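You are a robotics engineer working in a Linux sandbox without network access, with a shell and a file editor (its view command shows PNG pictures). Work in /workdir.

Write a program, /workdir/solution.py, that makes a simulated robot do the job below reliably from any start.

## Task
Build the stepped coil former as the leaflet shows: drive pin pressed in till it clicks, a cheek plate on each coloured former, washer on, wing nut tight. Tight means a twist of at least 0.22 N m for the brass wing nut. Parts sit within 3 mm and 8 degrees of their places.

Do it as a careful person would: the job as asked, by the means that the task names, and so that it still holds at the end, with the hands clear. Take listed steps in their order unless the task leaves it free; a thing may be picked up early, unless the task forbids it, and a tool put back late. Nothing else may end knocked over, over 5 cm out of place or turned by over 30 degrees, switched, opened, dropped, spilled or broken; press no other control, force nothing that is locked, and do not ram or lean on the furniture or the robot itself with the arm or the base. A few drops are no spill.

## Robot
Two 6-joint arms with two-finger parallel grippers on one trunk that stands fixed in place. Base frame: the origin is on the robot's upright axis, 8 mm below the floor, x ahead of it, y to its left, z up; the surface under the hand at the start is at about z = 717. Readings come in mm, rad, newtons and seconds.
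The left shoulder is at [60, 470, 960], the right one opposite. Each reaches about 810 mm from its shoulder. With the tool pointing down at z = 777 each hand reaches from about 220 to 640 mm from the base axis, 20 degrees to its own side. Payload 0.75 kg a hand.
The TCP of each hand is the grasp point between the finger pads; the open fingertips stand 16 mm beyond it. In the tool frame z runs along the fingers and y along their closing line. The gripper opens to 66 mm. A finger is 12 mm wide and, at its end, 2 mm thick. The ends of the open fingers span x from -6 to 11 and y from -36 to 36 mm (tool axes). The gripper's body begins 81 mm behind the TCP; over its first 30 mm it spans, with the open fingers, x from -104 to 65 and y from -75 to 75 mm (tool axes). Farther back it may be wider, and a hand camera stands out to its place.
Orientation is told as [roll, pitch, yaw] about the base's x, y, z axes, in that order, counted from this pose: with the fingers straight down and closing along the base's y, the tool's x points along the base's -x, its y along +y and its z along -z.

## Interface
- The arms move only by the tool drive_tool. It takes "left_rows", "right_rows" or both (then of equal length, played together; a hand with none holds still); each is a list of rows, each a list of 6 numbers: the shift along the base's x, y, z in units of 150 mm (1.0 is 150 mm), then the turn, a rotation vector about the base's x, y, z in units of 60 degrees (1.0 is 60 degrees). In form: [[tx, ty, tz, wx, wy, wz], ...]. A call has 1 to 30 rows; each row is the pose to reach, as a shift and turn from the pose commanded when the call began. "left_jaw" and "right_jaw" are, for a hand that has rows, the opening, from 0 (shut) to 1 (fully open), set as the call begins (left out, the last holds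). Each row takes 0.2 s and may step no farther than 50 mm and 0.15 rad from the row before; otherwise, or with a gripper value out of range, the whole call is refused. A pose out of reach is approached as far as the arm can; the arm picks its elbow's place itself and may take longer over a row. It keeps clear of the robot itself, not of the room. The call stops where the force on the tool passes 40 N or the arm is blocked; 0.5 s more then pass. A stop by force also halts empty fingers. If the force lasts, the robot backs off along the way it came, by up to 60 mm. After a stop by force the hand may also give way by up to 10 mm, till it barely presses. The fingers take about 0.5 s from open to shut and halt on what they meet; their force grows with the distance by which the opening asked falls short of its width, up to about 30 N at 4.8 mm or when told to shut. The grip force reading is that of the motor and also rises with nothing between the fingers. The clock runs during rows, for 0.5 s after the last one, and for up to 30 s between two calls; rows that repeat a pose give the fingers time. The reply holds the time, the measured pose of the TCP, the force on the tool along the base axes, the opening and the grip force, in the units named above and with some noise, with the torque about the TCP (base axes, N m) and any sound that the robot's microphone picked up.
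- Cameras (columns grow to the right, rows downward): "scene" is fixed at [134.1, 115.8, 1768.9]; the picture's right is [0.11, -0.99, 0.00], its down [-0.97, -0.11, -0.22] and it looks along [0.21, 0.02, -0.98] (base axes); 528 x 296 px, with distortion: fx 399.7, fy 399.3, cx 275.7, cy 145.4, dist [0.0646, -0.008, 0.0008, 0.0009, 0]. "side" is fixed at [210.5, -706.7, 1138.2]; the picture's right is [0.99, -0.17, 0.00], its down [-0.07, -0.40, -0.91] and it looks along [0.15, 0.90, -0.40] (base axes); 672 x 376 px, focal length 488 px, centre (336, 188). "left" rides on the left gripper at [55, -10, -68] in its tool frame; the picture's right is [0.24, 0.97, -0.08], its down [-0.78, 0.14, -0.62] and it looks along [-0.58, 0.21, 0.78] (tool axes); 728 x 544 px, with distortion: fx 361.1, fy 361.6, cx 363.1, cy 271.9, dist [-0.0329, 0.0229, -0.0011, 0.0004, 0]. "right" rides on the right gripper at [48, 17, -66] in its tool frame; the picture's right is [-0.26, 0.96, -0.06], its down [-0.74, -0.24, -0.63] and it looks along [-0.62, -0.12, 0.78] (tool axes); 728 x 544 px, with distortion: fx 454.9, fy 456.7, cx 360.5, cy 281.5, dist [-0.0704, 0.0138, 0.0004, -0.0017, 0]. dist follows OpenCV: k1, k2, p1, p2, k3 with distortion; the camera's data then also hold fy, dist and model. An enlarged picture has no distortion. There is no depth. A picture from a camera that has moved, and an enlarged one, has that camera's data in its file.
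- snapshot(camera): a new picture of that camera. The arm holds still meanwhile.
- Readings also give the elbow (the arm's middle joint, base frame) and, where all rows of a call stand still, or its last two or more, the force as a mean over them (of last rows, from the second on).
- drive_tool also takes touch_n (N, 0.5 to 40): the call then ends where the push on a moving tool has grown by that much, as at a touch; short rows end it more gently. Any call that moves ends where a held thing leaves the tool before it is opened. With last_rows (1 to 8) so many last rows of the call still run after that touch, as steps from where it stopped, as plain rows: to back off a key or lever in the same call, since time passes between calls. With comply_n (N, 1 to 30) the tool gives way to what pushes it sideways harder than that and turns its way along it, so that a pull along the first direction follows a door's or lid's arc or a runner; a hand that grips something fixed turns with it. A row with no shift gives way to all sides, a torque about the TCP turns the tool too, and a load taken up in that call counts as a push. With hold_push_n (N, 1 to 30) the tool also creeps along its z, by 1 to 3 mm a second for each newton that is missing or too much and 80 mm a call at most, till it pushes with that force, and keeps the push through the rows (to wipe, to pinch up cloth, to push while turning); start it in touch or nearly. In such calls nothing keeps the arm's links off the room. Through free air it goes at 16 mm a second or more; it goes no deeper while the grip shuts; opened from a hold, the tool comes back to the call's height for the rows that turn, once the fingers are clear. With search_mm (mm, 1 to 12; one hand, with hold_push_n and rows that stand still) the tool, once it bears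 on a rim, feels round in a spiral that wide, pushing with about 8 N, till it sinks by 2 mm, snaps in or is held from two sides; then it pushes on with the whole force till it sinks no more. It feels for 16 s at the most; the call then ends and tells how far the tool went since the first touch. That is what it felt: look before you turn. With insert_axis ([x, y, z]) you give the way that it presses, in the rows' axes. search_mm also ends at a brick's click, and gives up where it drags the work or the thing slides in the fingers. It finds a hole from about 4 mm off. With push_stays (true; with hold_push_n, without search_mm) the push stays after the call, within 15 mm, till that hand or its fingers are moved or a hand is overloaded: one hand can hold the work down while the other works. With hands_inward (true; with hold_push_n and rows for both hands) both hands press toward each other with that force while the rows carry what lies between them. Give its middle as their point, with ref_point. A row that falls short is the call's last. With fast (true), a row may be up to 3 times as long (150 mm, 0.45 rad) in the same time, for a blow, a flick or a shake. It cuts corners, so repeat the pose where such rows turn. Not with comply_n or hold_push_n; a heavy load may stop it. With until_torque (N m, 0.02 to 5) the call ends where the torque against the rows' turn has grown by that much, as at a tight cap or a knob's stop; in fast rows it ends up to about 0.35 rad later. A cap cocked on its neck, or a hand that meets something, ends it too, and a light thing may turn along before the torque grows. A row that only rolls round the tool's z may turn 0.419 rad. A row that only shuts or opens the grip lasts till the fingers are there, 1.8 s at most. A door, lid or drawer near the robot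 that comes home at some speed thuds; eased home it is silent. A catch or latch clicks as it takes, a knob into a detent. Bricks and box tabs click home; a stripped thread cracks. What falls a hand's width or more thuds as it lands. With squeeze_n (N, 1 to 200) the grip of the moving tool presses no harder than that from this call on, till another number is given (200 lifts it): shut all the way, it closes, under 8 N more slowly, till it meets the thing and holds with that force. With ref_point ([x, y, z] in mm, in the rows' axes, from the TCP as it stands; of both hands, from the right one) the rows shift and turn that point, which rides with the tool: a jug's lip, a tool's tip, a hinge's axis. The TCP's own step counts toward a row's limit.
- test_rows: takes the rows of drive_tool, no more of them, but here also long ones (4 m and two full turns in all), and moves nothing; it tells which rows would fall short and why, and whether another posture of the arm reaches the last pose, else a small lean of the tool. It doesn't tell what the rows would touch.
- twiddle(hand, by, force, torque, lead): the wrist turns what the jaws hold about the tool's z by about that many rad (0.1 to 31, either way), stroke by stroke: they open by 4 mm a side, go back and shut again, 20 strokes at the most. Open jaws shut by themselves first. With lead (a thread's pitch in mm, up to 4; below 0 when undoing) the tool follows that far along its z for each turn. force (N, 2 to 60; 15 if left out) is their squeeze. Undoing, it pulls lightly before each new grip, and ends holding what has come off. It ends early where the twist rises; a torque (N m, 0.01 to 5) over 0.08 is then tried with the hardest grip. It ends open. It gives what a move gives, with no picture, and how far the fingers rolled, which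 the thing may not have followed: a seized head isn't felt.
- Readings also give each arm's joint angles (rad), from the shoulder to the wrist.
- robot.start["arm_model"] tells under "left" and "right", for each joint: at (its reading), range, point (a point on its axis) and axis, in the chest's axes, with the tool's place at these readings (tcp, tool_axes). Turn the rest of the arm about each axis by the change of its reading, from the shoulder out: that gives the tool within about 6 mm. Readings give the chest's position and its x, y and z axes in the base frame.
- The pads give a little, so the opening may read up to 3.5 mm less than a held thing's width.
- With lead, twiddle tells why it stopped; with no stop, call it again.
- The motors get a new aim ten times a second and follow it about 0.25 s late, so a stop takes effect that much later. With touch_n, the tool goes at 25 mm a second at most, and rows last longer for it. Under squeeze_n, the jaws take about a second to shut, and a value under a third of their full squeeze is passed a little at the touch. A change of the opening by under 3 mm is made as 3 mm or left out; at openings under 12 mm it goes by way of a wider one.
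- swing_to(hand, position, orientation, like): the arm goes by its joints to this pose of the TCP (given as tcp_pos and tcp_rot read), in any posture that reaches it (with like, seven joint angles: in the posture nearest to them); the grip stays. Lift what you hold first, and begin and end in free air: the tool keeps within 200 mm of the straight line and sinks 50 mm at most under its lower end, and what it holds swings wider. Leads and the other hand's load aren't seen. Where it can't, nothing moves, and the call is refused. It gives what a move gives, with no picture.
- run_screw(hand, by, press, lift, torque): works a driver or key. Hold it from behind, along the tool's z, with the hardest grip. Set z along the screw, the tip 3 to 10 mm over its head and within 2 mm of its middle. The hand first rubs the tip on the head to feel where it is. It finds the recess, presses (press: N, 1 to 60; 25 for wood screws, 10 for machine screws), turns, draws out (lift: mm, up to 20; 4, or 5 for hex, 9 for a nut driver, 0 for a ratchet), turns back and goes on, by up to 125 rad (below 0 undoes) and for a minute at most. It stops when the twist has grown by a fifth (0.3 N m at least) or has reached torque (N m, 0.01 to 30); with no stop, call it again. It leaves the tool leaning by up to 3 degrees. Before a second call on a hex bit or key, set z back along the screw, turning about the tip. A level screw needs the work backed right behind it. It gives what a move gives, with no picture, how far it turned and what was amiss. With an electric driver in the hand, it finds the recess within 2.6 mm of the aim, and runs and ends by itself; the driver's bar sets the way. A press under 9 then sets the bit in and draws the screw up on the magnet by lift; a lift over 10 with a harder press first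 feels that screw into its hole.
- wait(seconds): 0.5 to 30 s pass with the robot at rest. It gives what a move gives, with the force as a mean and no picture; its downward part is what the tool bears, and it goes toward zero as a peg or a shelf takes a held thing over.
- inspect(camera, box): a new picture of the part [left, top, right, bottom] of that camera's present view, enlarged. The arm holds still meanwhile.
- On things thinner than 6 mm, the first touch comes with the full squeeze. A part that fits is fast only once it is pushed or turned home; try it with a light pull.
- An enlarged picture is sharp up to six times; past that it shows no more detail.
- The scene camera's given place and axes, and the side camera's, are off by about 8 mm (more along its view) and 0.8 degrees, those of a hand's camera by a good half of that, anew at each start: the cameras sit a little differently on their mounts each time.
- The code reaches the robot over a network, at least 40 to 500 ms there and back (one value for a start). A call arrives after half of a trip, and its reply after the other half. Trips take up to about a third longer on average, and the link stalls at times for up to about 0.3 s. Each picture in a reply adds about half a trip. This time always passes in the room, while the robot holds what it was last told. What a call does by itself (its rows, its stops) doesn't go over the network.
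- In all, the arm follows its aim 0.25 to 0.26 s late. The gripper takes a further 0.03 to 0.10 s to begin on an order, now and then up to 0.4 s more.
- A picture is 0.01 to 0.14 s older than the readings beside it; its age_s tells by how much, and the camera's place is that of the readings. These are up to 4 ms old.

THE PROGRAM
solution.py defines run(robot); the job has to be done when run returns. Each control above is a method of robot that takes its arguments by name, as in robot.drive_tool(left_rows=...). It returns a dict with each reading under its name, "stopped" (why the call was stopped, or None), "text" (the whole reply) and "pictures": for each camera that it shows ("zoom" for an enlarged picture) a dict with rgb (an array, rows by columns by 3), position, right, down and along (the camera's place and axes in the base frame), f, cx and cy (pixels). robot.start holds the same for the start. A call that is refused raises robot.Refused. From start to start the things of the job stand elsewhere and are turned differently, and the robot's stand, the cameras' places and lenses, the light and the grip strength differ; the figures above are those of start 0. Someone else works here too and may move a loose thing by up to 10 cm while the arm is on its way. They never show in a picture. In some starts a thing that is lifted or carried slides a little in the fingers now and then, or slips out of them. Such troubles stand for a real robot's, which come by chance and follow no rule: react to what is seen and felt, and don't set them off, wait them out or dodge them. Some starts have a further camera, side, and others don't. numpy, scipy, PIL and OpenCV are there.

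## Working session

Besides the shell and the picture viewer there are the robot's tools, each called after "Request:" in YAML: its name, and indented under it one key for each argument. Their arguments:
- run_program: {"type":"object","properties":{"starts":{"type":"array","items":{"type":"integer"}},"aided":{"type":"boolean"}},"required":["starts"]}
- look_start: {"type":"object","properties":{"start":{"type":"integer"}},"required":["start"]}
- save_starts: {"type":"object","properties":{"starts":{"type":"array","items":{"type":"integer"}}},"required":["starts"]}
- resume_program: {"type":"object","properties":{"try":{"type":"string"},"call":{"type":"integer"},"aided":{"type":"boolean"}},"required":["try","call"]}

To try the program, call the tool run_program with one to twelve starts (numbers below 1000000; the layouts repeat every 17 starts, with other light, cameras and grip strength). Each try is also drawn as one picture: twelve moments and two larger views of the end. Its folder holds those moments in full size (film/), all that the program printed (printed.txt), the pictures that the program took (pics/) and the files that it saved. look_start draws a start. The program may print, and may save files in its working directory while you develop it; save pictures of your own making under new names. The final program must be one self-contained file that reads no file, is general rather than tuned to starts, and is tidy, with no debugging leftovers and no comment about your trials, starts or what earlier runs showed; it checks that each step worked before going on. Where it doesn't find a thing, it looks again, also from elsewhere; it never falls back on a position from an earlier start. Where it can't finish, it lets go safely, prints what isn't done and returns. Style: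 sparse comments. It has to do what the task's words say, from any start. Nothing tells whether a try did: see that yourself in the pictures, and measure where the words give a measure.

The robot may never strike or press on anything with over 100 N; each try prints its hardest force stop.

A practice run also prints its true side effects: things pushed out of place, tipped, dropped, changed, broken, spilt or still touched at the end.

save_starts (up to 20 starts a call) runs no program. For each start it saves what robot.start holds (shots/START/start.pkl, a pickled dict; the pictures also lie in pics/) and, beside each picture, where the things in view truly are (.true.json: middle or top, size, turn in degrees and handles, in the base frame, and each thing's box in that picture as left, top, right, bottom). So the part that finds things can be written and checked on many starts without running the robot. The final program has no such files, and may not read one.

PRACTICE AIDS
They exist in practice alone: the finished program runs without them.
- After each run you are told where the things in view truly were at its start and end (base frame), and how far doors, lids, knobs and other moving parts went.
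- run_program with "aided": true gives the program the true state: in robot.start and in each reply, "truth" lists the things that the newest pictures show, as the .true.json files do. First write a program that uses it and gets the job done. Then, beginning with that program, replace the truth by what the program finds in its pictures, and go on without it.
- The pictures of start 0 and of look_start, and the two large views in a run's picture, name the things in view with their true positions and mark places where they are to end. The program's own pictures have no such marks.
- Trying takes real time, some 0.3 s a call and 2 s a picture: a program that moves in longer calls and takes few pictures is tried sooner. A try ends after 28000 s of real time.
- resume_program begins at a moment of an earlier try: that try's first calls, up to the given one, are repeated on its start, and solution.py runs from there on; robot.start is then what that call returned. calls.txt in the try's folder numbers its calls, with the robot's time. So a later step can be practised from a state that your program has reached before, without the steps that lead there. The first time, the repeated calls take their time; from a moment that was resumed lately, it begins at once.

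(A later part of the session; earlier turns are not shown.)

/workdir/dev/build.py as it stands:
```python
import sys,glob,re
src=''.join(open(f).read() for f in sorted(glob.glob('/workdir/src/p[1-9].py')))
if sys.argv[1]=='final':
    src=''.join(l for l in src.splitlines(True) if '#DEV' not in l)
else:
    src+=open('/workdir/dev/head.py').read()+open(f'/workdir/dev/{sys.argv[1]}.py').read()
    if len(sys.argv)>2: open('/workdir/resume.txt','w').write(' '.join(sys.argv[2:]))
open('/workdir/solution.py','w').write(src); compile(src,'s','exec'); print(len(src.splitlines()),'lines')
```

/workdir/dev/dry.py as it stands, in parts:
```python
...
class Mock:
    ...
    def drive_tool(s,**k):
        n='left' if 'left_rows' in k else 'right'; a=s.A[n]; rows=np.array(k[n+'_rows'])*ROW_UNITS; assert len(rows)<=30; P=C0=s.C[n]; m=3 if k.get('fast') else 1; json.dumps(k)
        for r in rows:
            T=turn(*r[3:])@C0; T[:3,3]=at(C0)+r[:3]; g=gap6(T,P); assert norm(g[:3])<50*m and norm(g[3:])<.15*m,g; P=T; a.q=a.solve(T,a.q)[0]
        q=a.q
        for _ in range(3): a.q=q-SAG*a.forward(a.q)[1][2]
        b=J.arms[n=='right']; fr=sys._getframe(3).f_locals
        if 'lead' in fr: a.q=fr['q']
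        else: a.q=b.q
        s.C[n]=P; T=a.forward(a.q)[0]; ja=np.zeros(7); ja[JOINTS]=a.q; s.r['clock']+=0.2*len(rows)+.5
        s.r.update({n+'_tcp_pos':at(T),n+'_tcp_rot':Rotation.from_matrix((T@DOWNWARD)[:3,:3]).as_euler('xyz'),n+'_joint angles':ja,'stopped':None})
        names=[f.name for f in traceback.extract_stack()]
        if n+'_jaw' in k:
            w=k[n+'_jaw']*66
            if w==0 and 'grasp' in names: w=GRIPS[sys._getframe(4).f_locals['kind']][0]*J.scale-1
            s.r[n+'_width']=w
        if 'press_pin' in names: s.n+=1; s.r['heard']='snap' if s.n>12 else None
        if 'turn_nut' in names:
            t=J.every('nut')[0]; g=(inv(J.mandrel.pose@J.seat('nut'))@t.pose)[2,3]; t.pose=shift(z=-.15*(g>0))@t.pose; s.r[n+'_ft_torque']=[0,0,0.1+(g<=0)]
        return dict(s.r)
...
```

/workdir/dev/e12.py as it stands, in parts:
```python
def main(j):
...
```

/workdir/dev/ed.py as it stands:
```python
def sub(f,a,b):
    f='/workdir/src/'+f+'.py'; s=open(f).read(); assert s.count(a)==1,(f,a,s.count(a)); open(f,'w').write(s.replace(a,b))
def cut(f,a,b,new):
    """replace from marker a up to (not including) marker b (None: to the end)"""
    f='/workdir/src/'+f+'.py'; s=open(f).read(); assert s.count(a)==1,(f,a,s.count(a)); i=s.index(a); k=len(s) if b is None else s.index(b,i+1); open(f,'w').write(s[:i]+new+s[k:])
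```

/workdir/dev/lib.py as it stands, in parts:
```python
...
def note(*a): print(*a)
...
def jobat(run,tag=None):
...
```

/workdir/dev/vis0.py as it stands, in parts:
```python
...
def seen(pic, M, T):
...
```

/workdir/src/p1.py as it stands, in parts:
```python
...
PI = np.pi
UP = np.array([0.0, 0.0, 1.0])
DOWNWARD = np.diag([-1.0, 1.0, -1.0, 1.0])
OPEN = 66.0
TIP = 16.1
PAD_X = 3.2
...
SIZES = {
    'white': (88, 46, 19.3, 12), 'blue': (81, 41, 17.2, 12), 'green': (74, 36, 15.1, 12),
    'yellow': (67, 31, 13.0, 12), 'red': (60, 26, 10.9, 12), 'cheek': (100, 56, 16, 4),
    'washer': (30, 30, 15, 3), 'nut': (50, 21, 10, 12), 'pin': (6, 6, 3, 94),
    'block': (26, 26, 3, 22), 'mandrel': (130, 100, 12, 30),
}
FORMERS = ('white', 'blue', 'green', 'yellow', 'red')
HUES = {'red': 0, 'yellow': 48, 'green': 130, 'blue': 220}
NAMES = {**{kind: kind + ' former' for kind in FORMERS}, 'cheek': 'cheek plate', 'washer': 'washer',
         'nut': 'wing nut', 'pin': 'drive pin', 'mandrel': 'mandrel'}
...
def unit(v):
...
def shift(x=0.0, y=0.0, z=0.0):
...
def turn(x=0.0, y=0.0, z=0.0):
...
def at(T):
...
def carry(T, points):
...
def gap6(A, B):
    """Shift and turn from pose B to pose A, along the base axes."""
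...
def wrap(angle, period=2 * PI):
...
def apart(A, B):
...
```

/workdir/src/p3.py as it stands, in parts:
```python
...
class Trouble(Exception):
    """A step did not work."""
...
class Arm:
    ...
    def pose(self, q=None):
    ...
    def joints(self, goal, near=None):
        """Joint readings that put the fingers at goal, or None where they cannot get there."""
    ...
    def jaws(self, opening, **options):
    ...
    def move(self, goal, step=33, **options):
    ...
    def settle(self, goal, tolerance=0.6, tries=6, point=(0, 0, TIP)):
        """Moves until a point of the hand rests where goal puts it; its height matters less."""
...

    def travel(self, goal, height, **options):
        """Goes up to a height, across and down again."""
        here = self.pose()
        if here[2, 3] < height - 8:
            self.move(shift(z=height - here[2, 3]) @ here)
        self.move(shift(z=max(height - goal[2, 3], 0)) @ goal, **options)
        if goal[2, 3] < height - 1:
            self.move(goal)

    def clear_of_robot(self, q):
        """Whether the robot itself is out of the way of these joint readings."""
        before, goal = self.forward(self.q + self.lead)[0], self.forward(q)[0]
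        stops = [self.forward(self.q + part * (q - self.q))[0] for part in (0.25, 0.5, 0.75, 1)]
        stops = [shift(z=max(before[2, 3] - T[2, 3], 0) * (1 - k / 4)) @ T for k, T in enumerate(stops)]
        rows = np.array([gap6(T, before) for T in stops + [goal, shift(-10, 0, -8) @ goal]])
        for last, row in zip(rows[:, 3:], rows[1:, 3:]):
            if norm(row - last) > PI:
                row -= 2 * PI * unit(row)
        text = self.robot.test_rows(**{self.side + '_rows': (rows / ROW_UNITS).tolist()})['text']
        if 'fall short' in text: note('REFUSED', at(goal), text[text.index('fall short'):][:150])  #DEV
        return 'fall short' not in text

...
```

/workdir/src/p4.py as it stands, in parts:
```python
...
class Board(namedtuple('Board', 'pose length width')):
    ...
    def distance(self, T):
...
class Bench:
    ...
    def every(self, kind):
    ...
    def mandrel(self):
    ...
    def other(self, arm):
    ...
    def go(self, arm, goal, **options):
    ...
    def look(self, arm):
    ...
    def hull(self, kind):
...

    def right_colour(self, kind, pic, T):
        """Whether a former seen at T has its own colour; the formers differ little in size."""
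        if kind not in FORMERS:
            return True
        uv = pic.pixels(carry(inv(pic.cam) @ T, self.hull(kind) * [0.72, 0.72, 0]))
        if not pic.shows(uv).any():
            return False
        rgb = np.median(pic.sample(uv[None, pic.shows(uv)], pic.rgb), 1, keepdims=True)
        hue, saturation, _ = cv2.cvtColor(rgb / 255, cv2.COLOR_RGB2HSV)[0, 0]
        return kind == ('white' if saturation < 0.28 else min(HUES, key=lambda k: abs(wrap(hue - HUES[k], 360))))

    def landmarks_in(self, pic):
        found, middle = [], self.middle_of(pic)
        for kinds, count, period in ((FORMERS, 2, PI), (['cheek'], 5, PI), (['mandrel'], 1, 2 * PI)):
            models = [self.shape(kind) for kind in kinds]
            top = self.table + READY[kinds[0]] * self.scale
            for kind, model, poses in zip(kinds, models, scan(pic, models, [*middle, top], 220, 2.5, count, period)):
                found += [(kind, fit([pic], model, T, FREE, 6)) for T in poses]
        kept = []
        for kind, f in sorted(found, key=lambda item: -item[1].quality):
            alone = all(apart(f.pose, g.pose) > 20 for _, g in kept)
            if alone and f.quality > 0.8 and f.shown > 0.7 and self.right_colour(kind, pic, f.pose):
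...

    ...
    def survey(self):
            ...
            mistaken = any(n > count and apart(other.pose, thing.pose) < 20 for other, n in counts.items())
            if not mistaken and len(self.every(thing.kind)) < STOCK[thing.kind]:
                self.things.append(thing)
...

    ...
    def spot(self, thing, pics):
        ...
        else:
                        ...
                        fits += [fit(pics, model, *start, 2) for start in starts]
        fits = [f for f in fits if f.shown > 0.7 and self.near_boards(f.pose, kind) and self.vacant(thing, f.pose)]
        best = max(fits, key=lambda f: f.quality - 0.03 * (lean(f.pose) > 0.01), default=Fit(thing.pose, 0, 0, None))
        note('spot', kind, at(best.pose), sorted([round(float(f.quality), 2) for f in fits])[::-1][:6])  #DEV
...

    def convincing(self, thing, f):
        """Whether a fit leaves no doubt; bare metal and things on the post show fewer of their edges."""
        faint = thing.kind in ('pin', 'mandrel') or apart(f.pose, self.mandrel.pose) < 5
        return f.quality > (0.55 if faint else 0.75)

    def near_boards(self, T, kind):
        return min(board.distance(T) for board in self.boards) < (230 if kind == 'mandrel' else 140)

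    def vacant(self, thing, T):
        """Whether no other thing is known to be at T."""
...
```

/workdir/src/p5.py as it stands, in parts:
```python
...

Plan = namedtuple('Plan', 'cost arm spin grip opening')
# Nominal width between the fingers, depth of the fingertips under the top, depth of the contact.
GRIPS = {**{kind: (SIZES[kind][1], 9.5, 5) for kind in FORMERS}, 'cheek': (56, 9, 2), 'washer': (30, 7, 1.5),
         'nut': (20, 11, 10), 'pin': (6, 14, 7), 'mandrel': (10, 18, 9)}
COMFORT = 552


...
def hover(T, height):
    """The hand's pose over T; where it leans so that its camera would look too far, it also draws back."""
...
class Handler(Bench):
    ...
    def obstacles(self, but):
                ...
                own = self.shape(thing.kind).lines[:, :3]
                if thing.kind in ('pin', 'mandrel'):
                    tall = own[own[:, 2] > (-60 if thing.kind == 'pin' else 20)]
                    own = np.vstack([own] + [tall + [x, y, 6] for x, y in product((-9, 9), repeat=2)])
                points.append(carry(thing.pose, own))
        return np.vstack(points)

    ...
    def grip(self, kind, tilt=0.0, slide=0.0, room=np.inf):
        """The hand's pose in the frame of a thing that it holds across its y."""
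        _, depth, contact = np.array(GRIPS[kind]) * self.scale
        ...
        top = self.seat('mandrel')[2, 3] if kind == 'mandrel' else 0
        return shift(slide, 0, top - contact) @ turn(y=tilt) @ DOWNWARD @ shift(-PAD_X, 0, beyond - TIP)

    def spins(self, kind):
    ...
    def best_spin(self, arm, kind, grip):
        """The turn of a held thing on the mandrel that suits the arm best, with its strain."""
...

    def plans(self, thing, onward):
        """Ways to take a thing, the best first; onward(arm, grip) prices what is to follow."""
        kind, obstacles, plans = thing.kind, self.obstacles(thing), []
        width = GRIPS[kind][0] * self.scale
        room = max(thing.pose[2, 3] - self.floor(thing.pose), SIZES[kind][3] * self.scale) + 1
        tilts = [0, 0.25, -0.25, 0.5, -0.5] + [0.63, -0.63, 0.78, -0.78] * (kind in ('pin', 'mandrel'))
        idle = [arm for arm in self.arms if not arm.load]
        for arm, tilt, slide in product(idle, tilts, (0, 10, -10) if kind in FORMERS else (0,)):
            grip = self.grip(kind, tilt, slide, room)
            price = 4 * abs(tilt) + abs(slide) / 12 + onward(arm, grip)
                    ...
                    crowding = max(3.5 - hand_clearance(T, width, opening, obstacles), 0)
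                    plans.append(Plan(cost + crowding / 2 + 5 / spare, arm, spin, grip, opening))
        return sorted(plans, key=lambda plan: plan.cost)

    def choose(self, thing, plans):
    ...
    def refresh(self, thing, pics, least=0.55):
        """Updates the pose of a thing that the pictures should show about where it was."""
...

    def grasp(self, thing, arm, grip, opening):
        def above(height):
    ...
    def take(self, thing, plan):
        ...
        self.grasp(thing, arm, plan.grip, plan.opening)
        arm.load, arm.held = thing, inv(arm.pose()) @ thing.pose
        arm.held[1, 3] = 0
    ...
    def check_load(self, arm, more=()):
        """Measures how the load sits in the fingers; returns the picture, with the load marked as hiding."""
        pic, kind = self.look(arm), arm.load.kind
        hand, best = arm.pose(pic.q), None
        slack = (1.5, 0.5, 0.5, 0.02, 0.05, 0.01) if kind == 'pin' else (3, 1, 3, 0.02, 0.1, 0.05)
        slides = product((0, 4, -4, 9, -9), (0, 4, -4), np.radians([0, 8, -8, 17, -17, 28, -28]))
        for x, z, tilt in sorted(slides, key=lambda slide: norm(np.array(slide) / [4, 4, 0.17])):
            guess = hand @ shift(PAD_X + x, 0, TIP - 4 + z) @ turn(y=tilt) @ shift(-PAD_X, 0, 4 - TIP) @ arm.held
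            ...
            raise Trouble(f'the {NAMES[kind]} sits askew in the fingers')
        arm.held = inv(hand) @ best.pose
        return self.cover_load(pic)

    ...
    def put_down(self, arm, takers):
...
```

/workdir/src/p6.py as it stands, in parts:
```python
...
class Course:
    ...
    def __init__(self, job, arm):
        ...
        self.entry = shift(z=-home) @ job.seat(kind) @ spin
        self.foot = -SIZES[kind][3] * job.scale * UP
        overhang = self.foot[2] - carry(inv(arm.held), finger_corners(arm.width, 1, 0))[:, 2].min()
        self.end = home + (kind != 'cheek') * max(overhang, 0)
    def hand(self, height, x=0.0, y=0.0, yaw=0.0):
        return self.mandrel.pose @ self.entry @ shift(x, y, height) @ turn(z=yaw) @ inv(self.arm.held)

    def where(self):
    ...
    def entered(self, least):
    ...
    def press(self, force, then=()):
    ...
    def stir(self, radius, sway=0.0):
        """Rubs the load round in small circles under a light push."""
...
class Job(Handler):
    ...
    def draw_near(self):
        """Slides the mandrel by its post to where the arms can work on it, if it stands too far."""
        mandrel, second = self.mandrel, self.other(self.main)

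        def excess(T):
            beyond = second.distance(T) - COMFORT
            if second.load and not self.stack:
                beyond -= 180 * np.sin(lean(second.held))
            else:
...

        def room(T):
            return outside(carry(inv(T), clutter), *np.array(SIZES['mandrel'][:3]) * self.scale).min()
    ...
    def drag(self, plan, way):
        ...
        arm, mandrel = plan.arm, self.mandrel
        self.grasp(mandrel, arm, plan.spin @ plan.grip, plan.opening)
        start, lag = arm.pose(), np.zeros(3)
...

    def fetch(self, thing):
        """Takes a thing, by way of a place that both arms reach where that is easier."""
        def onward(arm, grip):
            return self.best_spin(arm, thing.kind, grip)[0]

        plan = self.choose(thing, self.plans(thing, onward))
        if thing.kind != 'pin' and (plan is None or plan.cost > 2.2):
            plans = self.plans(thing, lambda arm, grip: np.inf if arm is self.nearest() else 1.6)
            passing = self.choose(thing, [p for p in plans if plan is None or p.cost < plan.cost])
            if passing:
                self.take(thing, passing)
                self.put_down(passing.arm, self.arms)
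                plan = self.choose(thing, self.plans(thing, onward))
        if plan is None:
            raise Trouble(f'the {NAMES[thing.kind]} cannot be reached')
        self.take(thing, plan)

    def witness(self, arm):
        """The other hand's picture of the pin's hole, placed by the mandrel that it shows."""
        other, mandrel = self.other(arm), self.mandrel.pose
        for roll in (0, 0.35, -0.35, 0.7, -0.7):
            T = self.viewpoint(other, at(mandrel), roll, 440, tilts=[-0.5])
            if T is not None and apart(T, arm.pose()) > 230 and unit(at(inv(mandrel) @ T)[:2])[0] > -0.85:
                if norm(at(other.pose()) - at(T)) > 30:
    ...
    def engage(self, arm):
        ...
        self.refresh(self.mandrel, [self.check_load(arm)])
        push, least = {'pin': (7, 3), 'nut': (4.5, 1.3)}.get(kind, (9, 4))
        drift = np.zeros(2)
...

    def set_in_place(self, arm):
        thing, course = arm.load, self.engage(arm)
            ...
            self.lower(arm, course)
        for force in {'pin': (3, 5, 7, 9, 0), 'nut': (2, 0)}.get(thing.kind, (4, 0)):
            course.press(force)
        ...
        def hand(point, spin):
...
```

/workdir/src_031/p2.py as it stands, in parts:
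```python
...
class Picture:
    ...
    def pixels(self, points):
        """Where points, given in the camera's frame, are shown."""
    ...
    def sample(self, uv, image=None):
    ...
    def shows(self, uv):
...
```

```bash
cd /workdir/dev && grep "spot white" ../runs/031_start16/notes.txt; python3 - <<'E'
from ed import *
# reach
cut('p3','    def travel(self, goal, height, **options):','    def clear_of_robot','''    def pulled_in(self, T):
        """The first pose from T toward the shoulder that the hand can reach."""
        inward = unit((self.shoulder - at(T)) * [1, 1, 0])
        poses = (shift(*distance * inward) @ T for distance in range(0, 200, 8))
        return next((pose for pose in poses if self.joints(pose) is not None), T)

    def travel(self, goal, height, **options):
        """Goes up to a height, across and down again."""
        here = self.pose()
        if here[2, 3] < height - 8:
            self.move(self.pulled_in(shift(z=height - here[2, 3]) @ here))
        self.move(self.pulled_in(shift(z=max(height - goal[2, 3], 0)) @ goal), **options)
        if goal[2, 3] < height - 1:
            self.move(goal)

''')
# colours and plausibility
cut('p4','    def right_colour(self, kind, pic, T):','    def landmarks_in','''    def right_colour(self, kind, pic, T):
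        """Whether a plate seen at T has its own colour; their outlines differ little."""
        if kind not in FORMERS + ('cheek',):
            return True
        uv = pic.pixels(carry(inv(pic.cam) @ T, self.hull(kind) * [0.72, 0.72, 0]))
        if not pic.shows(uv).any():
            return False
        rgb = np.median(pic.sample(uv[None, pic.shows(uv)], pic.rgb), 1, keepdims=True)
        hue, saturation, _ = cv2.cvtColor(rgb / 255, cv2.COLOR_RGB2HSV)[0, 0]
        colour = 'white' if saturation < 0.28 else min(HUES, key=lambda name: abs(wrap(hue - HUES[name], 360)))
        return colour in ('red', 'yellow') if kind == 'cheek' else colour == kind

''')
sub('p4','''            if not mistaken and len(''','''            if not mistaken and thing.pose[2, 3] > self.table and len(''')
sub('p4','''        fits = [f for f in fits if f.shown > 0.7 and self.near_boards(f.pose, kind) and self.vacant(thing, f.pose)]
''','''        fits = [f for f in fits if f.shown > 0.7 and f.pose[2, 3] > self.table - 4
                and self.near_boards(f.pose, kind) and self.vacant(thing, f.pose)]
''')
cut('p4','''        faint = thing.kind in''','''    def near_boards''','''        if thing.kind in ('pin', 'mandrel'):
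            return f.quality > 0.6
        return f.quality > (0.65 if apart(f.pose, self.mandrel.pose) < 5 else 0.75)

''')
# grips
sub('p5',"Plan = namedtuple('Plan', 'cost arm spin grip opening')","Plan = namedtuple('Plan', 'cost arm spin grip width opening')")
sub('p5',"'nut': (20, 11, 10), 'pin'","'nut': (20, 11, 10), 'wings': (49.4, 6, -2.9), 'pin'")
sub('p5','''        return shift(slide, 0, top - contact) @ turn(y=tilt) @ DOWNWARD @ shift(-PAD_X, 0, beyond - TIP)
''','''        across = turn(z=PI / 2 * (kind == 'wings'))
        return shift(slide, 0, top - contact) @ across @ turn(y=tilt) @ DOWNWARD @ shift(-PAD_X, 0, beyond - TIP)
''')
sub('p5','''that it holds across its y."""''','''that it holds across its y, or of the nut held by its wings."""''')
sub('p5','def plans(self, thing, onward):','def plans(self, thing, onward, hold=None):')
sub('p5','''        width = GRIPS[kind][0] * self.scale
        room''','''        width = GRIPS[hold or kind][0] * self.scale
        room''')
sub('p5','grip = self.grip(kind, tilt, slide, room)','grip = self.grip(hold or kind, tilt, slide, room)')
sub('p5','arm, spin, grip, opening))','arm, spin, grip, width, opening))')
cut('p5','    def grasp(self, thing, arm, grip, opening):','''        arm.load, arm.held = thing''','''    def grasp(self, thing, plan):
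        def above(height):
            return hover(thing.pose @ plan.spin @ plan.grip, height)

        arm, kind, pics = plan.arm, thing.kind, []
        self.go(arm, above(70), opening=OPEN)
        for height in (70, 26):
            arm.settle(above(height), 4, 1)
            pics.append(self.look(arm))
            self.refresh(thing, pics, 0.45 if kind == 'pin' else 0.55)
        arm.jaws(plan.opening)
        arm.settle(above(18 if kind in ('pin', 'nut') else 15), 1.0, 3)
        arm.move(above(0), 6)
        note('at grip', gap6(arm.pose(), above(0))[:3])  #DEV
        arm.settle(above(0), 1.2, 2)
        arm.jaws(0, squeeze_n=8 if kind == 'nut' else 200)
        note('width', arm.width, plan.width)  #DEV
        if abs(arm.width + 1 - plan.width) > 2:
            arm.jaws(0)
        if abs(arm.width + 1 - plan.width) > 3:
            raise Trouble(f'the fingers did not get the {NAMES[kind]}')

    def take(self, thing, plan):
        self.grasp(thing, plan)
        arm, thing.pose = plan.arm, thing.pose @ plan.spin
''')
sub('p6','self.grasp(mandrel, arm, plan.spin @ plan.grip, plan.opening)','self.grasp(mandrel, plan)')
sub('p5','''        slack = (1.5, 0.5, 0.5, 0.02, 0.05, 0.01) if kind == 'pin' else (3, 1, 3, 0.02, 0.1, 0.05)
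        slides = product((0, 4, -4, 9, -9), (0, 4, -4), np.radians([0, 8, -8, 17, -17, 28, -28]))
''','''        slack = (1.5, 0.5, 0.05, 0.02, 0.05, 0.01) if kind == 'pin' else (3, 1, 3, 0.02, 0.1, 0.05)
        slides = product((0, 4, -4, 9, -9), (0, 4, -4), np.radians([0, 8, -8, 17, -17, 28, -28]))
''')
sub('p5','''        arm.held = inv(hand) @ best.pose
''','''        along = (inv(best.pose) @ hand @ arm.held)[2, 3] if kind == 'pin' else 0
        arm.held = inv(hand) @ best.pose @ shift(z=along)
''')
sub('p5','''"""Measures how the load sits in the fingers; returns the picture, with the load marked as hiding."""''','''"""Measures how the load sits in the fingers, but for the pin's reach, which only touch tells."""''')
# drag incentive
cut('p6','''        def excess(T):''','''        def room(T):''','''        def excess(T):
            return max(self.main.distance(T) - COMFORT, 0) + 0.8 * np.clip(second.distance(T) - COMFORT, 0, need)

''')
sub('p6','''        mandrel, second = self.mandrel, self.other(self.main)
''','''        mandrel, second = self.mandrel, self.other(self.main)
        need = max([60] + [np.inf if second.load else self.main.distance(pin.pose) - COMFORT for pin in self.every('pin')])
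''')
cut('p6','''    def fetch(self, thing):''','''    def witness''','''    def fetch(self, thing):
        """Takes a thing; where that is easier, it is first moved to a handier place."""
        def onward(arm, grip):
            cost = self.best_spin(arm, thing.kind, grip)[0]
            return cost if cost < 6.5 else np.inf

        def detour(arm, _):
            return rest + (4 if arm is nearest else 1.5)

        nearest, plan = self.nearest(), self.choose(thing, self.plans(thing, onward))
        if thing.kind != 'pin' and (plan is None or plan.cost > 2.2):
            rest = min(onward(nearest, self.grip(thing.kind, tilt)) + 4 * abs(tilt) for tilt in TILTS)
            plans = self.plans(thing, detour) + (self.plans(thing, detour, 'wings') if thing.kind == 'nut' else [])
            passing = self.choose(thing, [p for p in plans if plan is None or p.cost < plan.cost])
            if passing:
                self.take(thing, passing)
                self.put_down(passing.arm, [passing.arm, nearest])
                plan = self.choose(thing, self.plans(thing, onward))
        if plan is None:
            raise Trouble(f'the {NAMES[thing.kind]} cannot be reached')
        self.take(thing, plan)

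''')
sub('p6',"plans = self.plans(thing, detour) + (self.plans(thing, detour, 'wings') if thing.kind == 'nut' else [])\n","""plans = self.plans(thing, detour)
            if plan is None and thing.kind == 'nut':
                plans += self.plans(thing, detour, 'wings')
""")
sub('p5','COMFORT = 552\n','TILTS = [0, 0.25, -0.25, 0.5, -0.5]\nCOMFORT = 552\n')
sub('p5','tilts = [0, 0.25, -0.25, 0.5, -0.5] + [0.63','tilts = TILTS + [0.63')
cut('p6','''        push, least = {''','''    def set_in_place''','''        gap, push, least = {'pin': (3, 4, 5.5), 'nut': (2.5, 4.5, 1.2)}.get(kind, (2.5, 8, 4))
        if kind == 'pin':
            arm.move(course.hand(30), 15)
        for attempt in range(9):
            course.aside = (attempt > 2) * np.array([np.cos(2.5 * attempt), np.sin(2.5 * attempt), 0])
            arm.move(course.hand(8), 5 if attempt else 15)
            self.check_load(arm, self.witness(arm) if kind == 'pin' else ())
            arm.settle(course.hand(gap), 0.6, 5, carry(arm.held, course.foot))
            before = course.where()  #DEV
            arm.move(course.hand(-push), 2, pressing=True)
            if kind == 'nut':
                self.check_load(arm)
            elif not course.entered(least):
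                note('RUB', kind, attempt, course.where(), arm.force)  #DEV
                course.stir(1.6)
            for force in (5, 7, 9) if kind == 'pin' else ():
                if force == 5 or course.height() < -1.5:
                    course.press(force)
                    note('   push', force, course.where())  #DEV
            note('TRY', kind, attempt, before, course.where(), arm.force)  #DEV
            if course.entered(least):
                course.aside = np.zeros(3)
                return course
            if kind == 'pin':
                arm.held = arm.held @ shift(z=-max(course.height() + 0.5, 0))
        raise Trouble(f'the {NAMES[kind]} does not go into place')

''')
sub('p6',"{'pin': (3, 5, 7, 9, 0), 'nut': (2, 0)}","{'pin': (0,), 'nut': (2, 0)}")
sub('p6','''        self.foot = -SIZES[kind][3] * job.scale * UP
''','''        self.foot, self.aside = -SIZES[kind][3] * job.scale * UP, np.zeros(3)
''')
sub('p6','self.entry @ shift(x, y, height) @ turn(z=yaw)','self.entry @ shift(*self.aside + [x, y, height]) @ turn(z=yaw)')
E
sed -i "s/w=GRIPS\[sys._getframe(4).f_locals\['kind'\]\]\[0\]\*J.scale-1/w=sys._getframe(4).f_locals['plan'].width-1/" dry.py
cat > w10.py <<'E'
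from lib import *
import sys
for run in sys.argv[1:]:
    j=jobat(run,'survey'); j.drag=lambda plan,way: setattr(j.mandrel,'pose',shift(*way)@j.mandrel.pose)
    print(run,at(j.mandrel.pose)); j.draw_near(); th=j.every('pin')[0]
    P=j.plans(th,lambda arm,grip: j.best_spin(arm,'pin',grip)[0]); seen={}
    for p in P: seen.setdefault((p.arm.side,round(float(np.arcsin(p.grip[2,0])),2)),round(float(p.cost),2))
    print('   ',list(seen.items())[:5],[round(a.distance(j.mandrel.pose)) for a in j.arms])
E
python3 w10.py 035_start{2,38,43,44,45,47,48} 031_start{0,8}; cd ..; python3 dev/build.py full && python3 dev/dry.py 2 && grep -E "TROUBLE|DRAG|Error|DONE|TIGHT" /tmp/notes.txt
```

```text
227 spot white [0.88, 0.88, 0.87, 0.87, 0.87, 0.87]
035_start2 [430.48 135.5  735.38]
plan mandrel 0.3854801893972492 left tilt 0.0 23.310000000000002 0
DRAG [-135.23  -36.23    0.  ] True
    [(('right', -0.25), 1.81), (('right', 0.25), 2.58), (('right', -0.5), 2.78), (('right', -0.63), 3.55), (('right', 0.5), 3.69)] [439, 616]
035_start38 [373.21 172.81 735.21]
plan mandrel 0.42230732192366993 left tilt 0.0 23.859 0
DRAG [-79.34 -60.88   0.  ] True
    [(('right', -0.25), 1.89), (('right', -0.5), 2.69), (('right', 0.25), 3.19), (('right', -0.63), 3.52), (('right', 0.5), 3.65)] [428, 627]
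035_start43 [433.09 141.86 732.28]
    [(('left', -0.5), 2.75), (('left', -0.63), 3.56), (('left', 0.5), 4.29), (('left', -0.78), 4.43), (('left', 0.63), 4.54)] [497, 717]
035_start44 [342.75 195.16 729.66]
    [(('left', -0.5), 3.3), (('left', -0.63), 3.71), (('left', 0.63), 4.1), (('left', 0.78), 4.33), (('left', -0.78), 4.47)] [394, 723]
035_start45 [450.52 107.98 746.08]
plan mandrel 0.3621061396882255 left tilt 0.0 23.695 0
DRAG [-158.63   20.88    0.  ] True
    [(('right', -0.5), 2.6), (('right', -0.25), 3.29), (('right', -0.63), 3.46), (('right', 0.5), 3.65), (('right', 0.25), 3.88)] [413, 642]
035_start47 [375.49 161.12 743.44]
plan mandrel 0.38927745531020275 left tilt 0.0 23.628999999999998 0
DRAG [-79.32 -10.44   0.  ] True
    [(('left', 0.78), 4.39), (('left', -0.63), 4.42), (('right', -0.78), 4.52), (('left', -0.78), 4.52), (('right', 0.78), 5.17)] [397, 664]
035_start48 [335.08 132.41 731.12]
plan mandrel 0.43175716668631275 left tilt 0.0 23.251 0
DRAG [-42.43 -42.43   0.  ] True
    [(('right', -0.5), 3.16), (('right', -0.63), 3.55), (('right', 0.5), 3.71), (('right', 0.63), 4.05), (('left', -0.63), 4.15)] [446, 606]
031_start0 [369.72 133.82 745.77]
plan mandrel 0.39300502462505177 left tilt 0.0 23.533 0
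DRAG [-70.   0.   0.] True
    [(('left', -0.63), 3.4), (('right', 0.78), 4.07), (('left', 0.63), 4.2), (('left', 0.78), 4.22), (('left', -0.78), 4.23)] [413, 650]
031_start8 [355.57 240.6  739.75]
    [(('left', -0.5), 2.7), (('left', -0.63), 3.47), (('left', 0.5), 3.62), (('left', 0.63), 3.84), (('left', 0.78), 4.19)] [374, 770]
1744 linesTraceback (most recent call last):
  File "/workdir/dev/dry.py", line 44, in <module>
    NCALL[0]=0; main(J); print(k,NCALL,CLOCK)
                ~~~~^^^
  File "/workdir/solution.py", line 1743, in main
    j.build(); note('DONE'); print('DONE')
    ~~~~~~~^^
  File "/workdir/solution.py", line 1321, in build
    self.persist(thing)
    ~~~~~~~~~~~~^^^^^^^
  File "/workdir/solution.py", line 1336, in persist
    return self.install(thing)
           ~~~~~~~~~~~~^^^^^^^
  File "/workdir/solution.py", line 1368, in install
    self.set_in_place(self.holder())
    ~~~~~~~~~~~~~~~~~^^^^^^^^^^^^^^^
  File "/workdir/solution.py", line 1512, in set_in_place
    thing, course = arm.load, self.engage(arm)
                              ~~~~~~~~~~~^^^^^
  File "/workdir/solution.py", line 1509, in engage
    raise Trouble(f'the {NAMES[kind]} does not go into place')
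Trouble: the drive pin does not go into place
```

```bash
cd /workdir && ls && wc -l src/* && cat dev/build.py && tail -40 /tmp/notes.txt
```

```text
dev
pics
resume.txt
runs
shots
solution.py
src
src_031
start0
v
  220 src/p1.py
  192 src/p2.py
  311 src/p3.py
  302 src/p4.py
  237 src/p5.py
  426 src/p6.py
 1688 total
import sys,glob,re
src=''.join(open(f).read() for f in sorted(glob.glob('/workdir/src/p[1-9].py')))
if sys.argv[1]=='final':
    src=''.join(l for l in src.splitlines(True) if '#DEV' not in l)
else:
    src+=open('/workdir/dev/head.py').read()+open(f'/workdir/dev/{sys.argv[1]}.py').read()
    if len(sys.argv)>2: open('/workdir/resume.txt','w').write(' '.join(sys.argv[2:]))
open('/workdir/solution.py','w').write(src); compile(src,'s','exec'); print(len(src.splitlines()),'lines')
792 held pin 0.95 1 [ 0.  0.  0.  0.  0. -0.] w 4.586
792    settle [-0.  0. -5.]
793    settle [ 0. -0. -0.]
794 RUB pin 5 [ 1.   -0.07 -4.  ] [ 0.4 -0.8  0.5]
796    push 5 [ -4.37  -2.85 -22.56]
797    push 7 [ -6.73  -4.09 -36.82]
798    push 9 [ -9.27  -5.44 -54.98]
798 TRY pin 5 [ 1.   -0.07  3.  ] [ -9.27  -5.44 -54.98] [ 0.4 -0.8  0.5]
800 witness 0.95 1 [0. 0. 0. 0. 0. 0.]
801 held pin 0.95 1 [ 0.  0. -0. -0. -0.  0.] w 4.586
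801    settle [-0.  0. -5.]
802    settle [0. 0. 0.]
803 RUB pin 6 [-0.76  0.65 -4.  ] [ 0.4 -0.8  0.5]
805    push 5 [ -6.12  -2.15 -22.48]
806    push 7 [ -8.47  -3.39 -36.7 ]
807    push 9 [-11.    -4.75 -54.78]
807 TRY pin 6 [-0.76  0.65  3.  ] [-11.    -4.75 -54.78] [ 0.4 -0.8  0.5]
809 witness 0.95 1 [0. 0. 0. 0. 0. 0.]
810 held pin 0.95 1 [ 0. -0. -0.  0. -0. -0.] w 4.586
810    settle [ 0.  0. -5.]
811    settle [0. 0. 0.]
812 RUB pin 7 [ 0.22 -0.98 -4.  ] [ 0.4 -0.8  0.5]
814    push 5 [ -5.15  -3.76 -22.49]
815    push 7 [ -7.51  -5.   -36.71]
816    push 9 [-10.04  -6.34 -54.81]
816 TRY pin 7 [ 0.22 -0.98  3.  ] [-10.04  -6.34 -54.81] [ 0.4 -0.8  0.5]
818 witness 0.95 1 [0. 0. 0. 0. 0. 0.]
819 held pin 0.95 1 [ 0. -0. -0. -0. -0. -0.] w 4.586
819    settle [ 0.  0. -5.]
820    settle [-0.  0.  0.]
821 RUB pin 8 [ 0.41  0.91 -4.  ] [ 0.4 -0.8  0.5]
823    push 5 [ -4.95  -1.88 -22.55]
824    push 7 [ -7.31  -3.13 -36.81]
825    push 9 [ -9.84  -4.48 -54.97]
825 TRY pin 8 [0.41 0.91 3.  ] [ -9.84  -4.48 -54.97] [ 0.4 -0.8  0.5]
825 TROUBLE the drive pin does not go into place
828 place 0.103 [269.     0.   802.96] 0.0
832 held pin 0.95 1 [ 0.  0.  0.  0.  0. -0.] w 4.586
832    settle [ -0.   0. -15.]
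833    settle [-0.  0. -0.]
```

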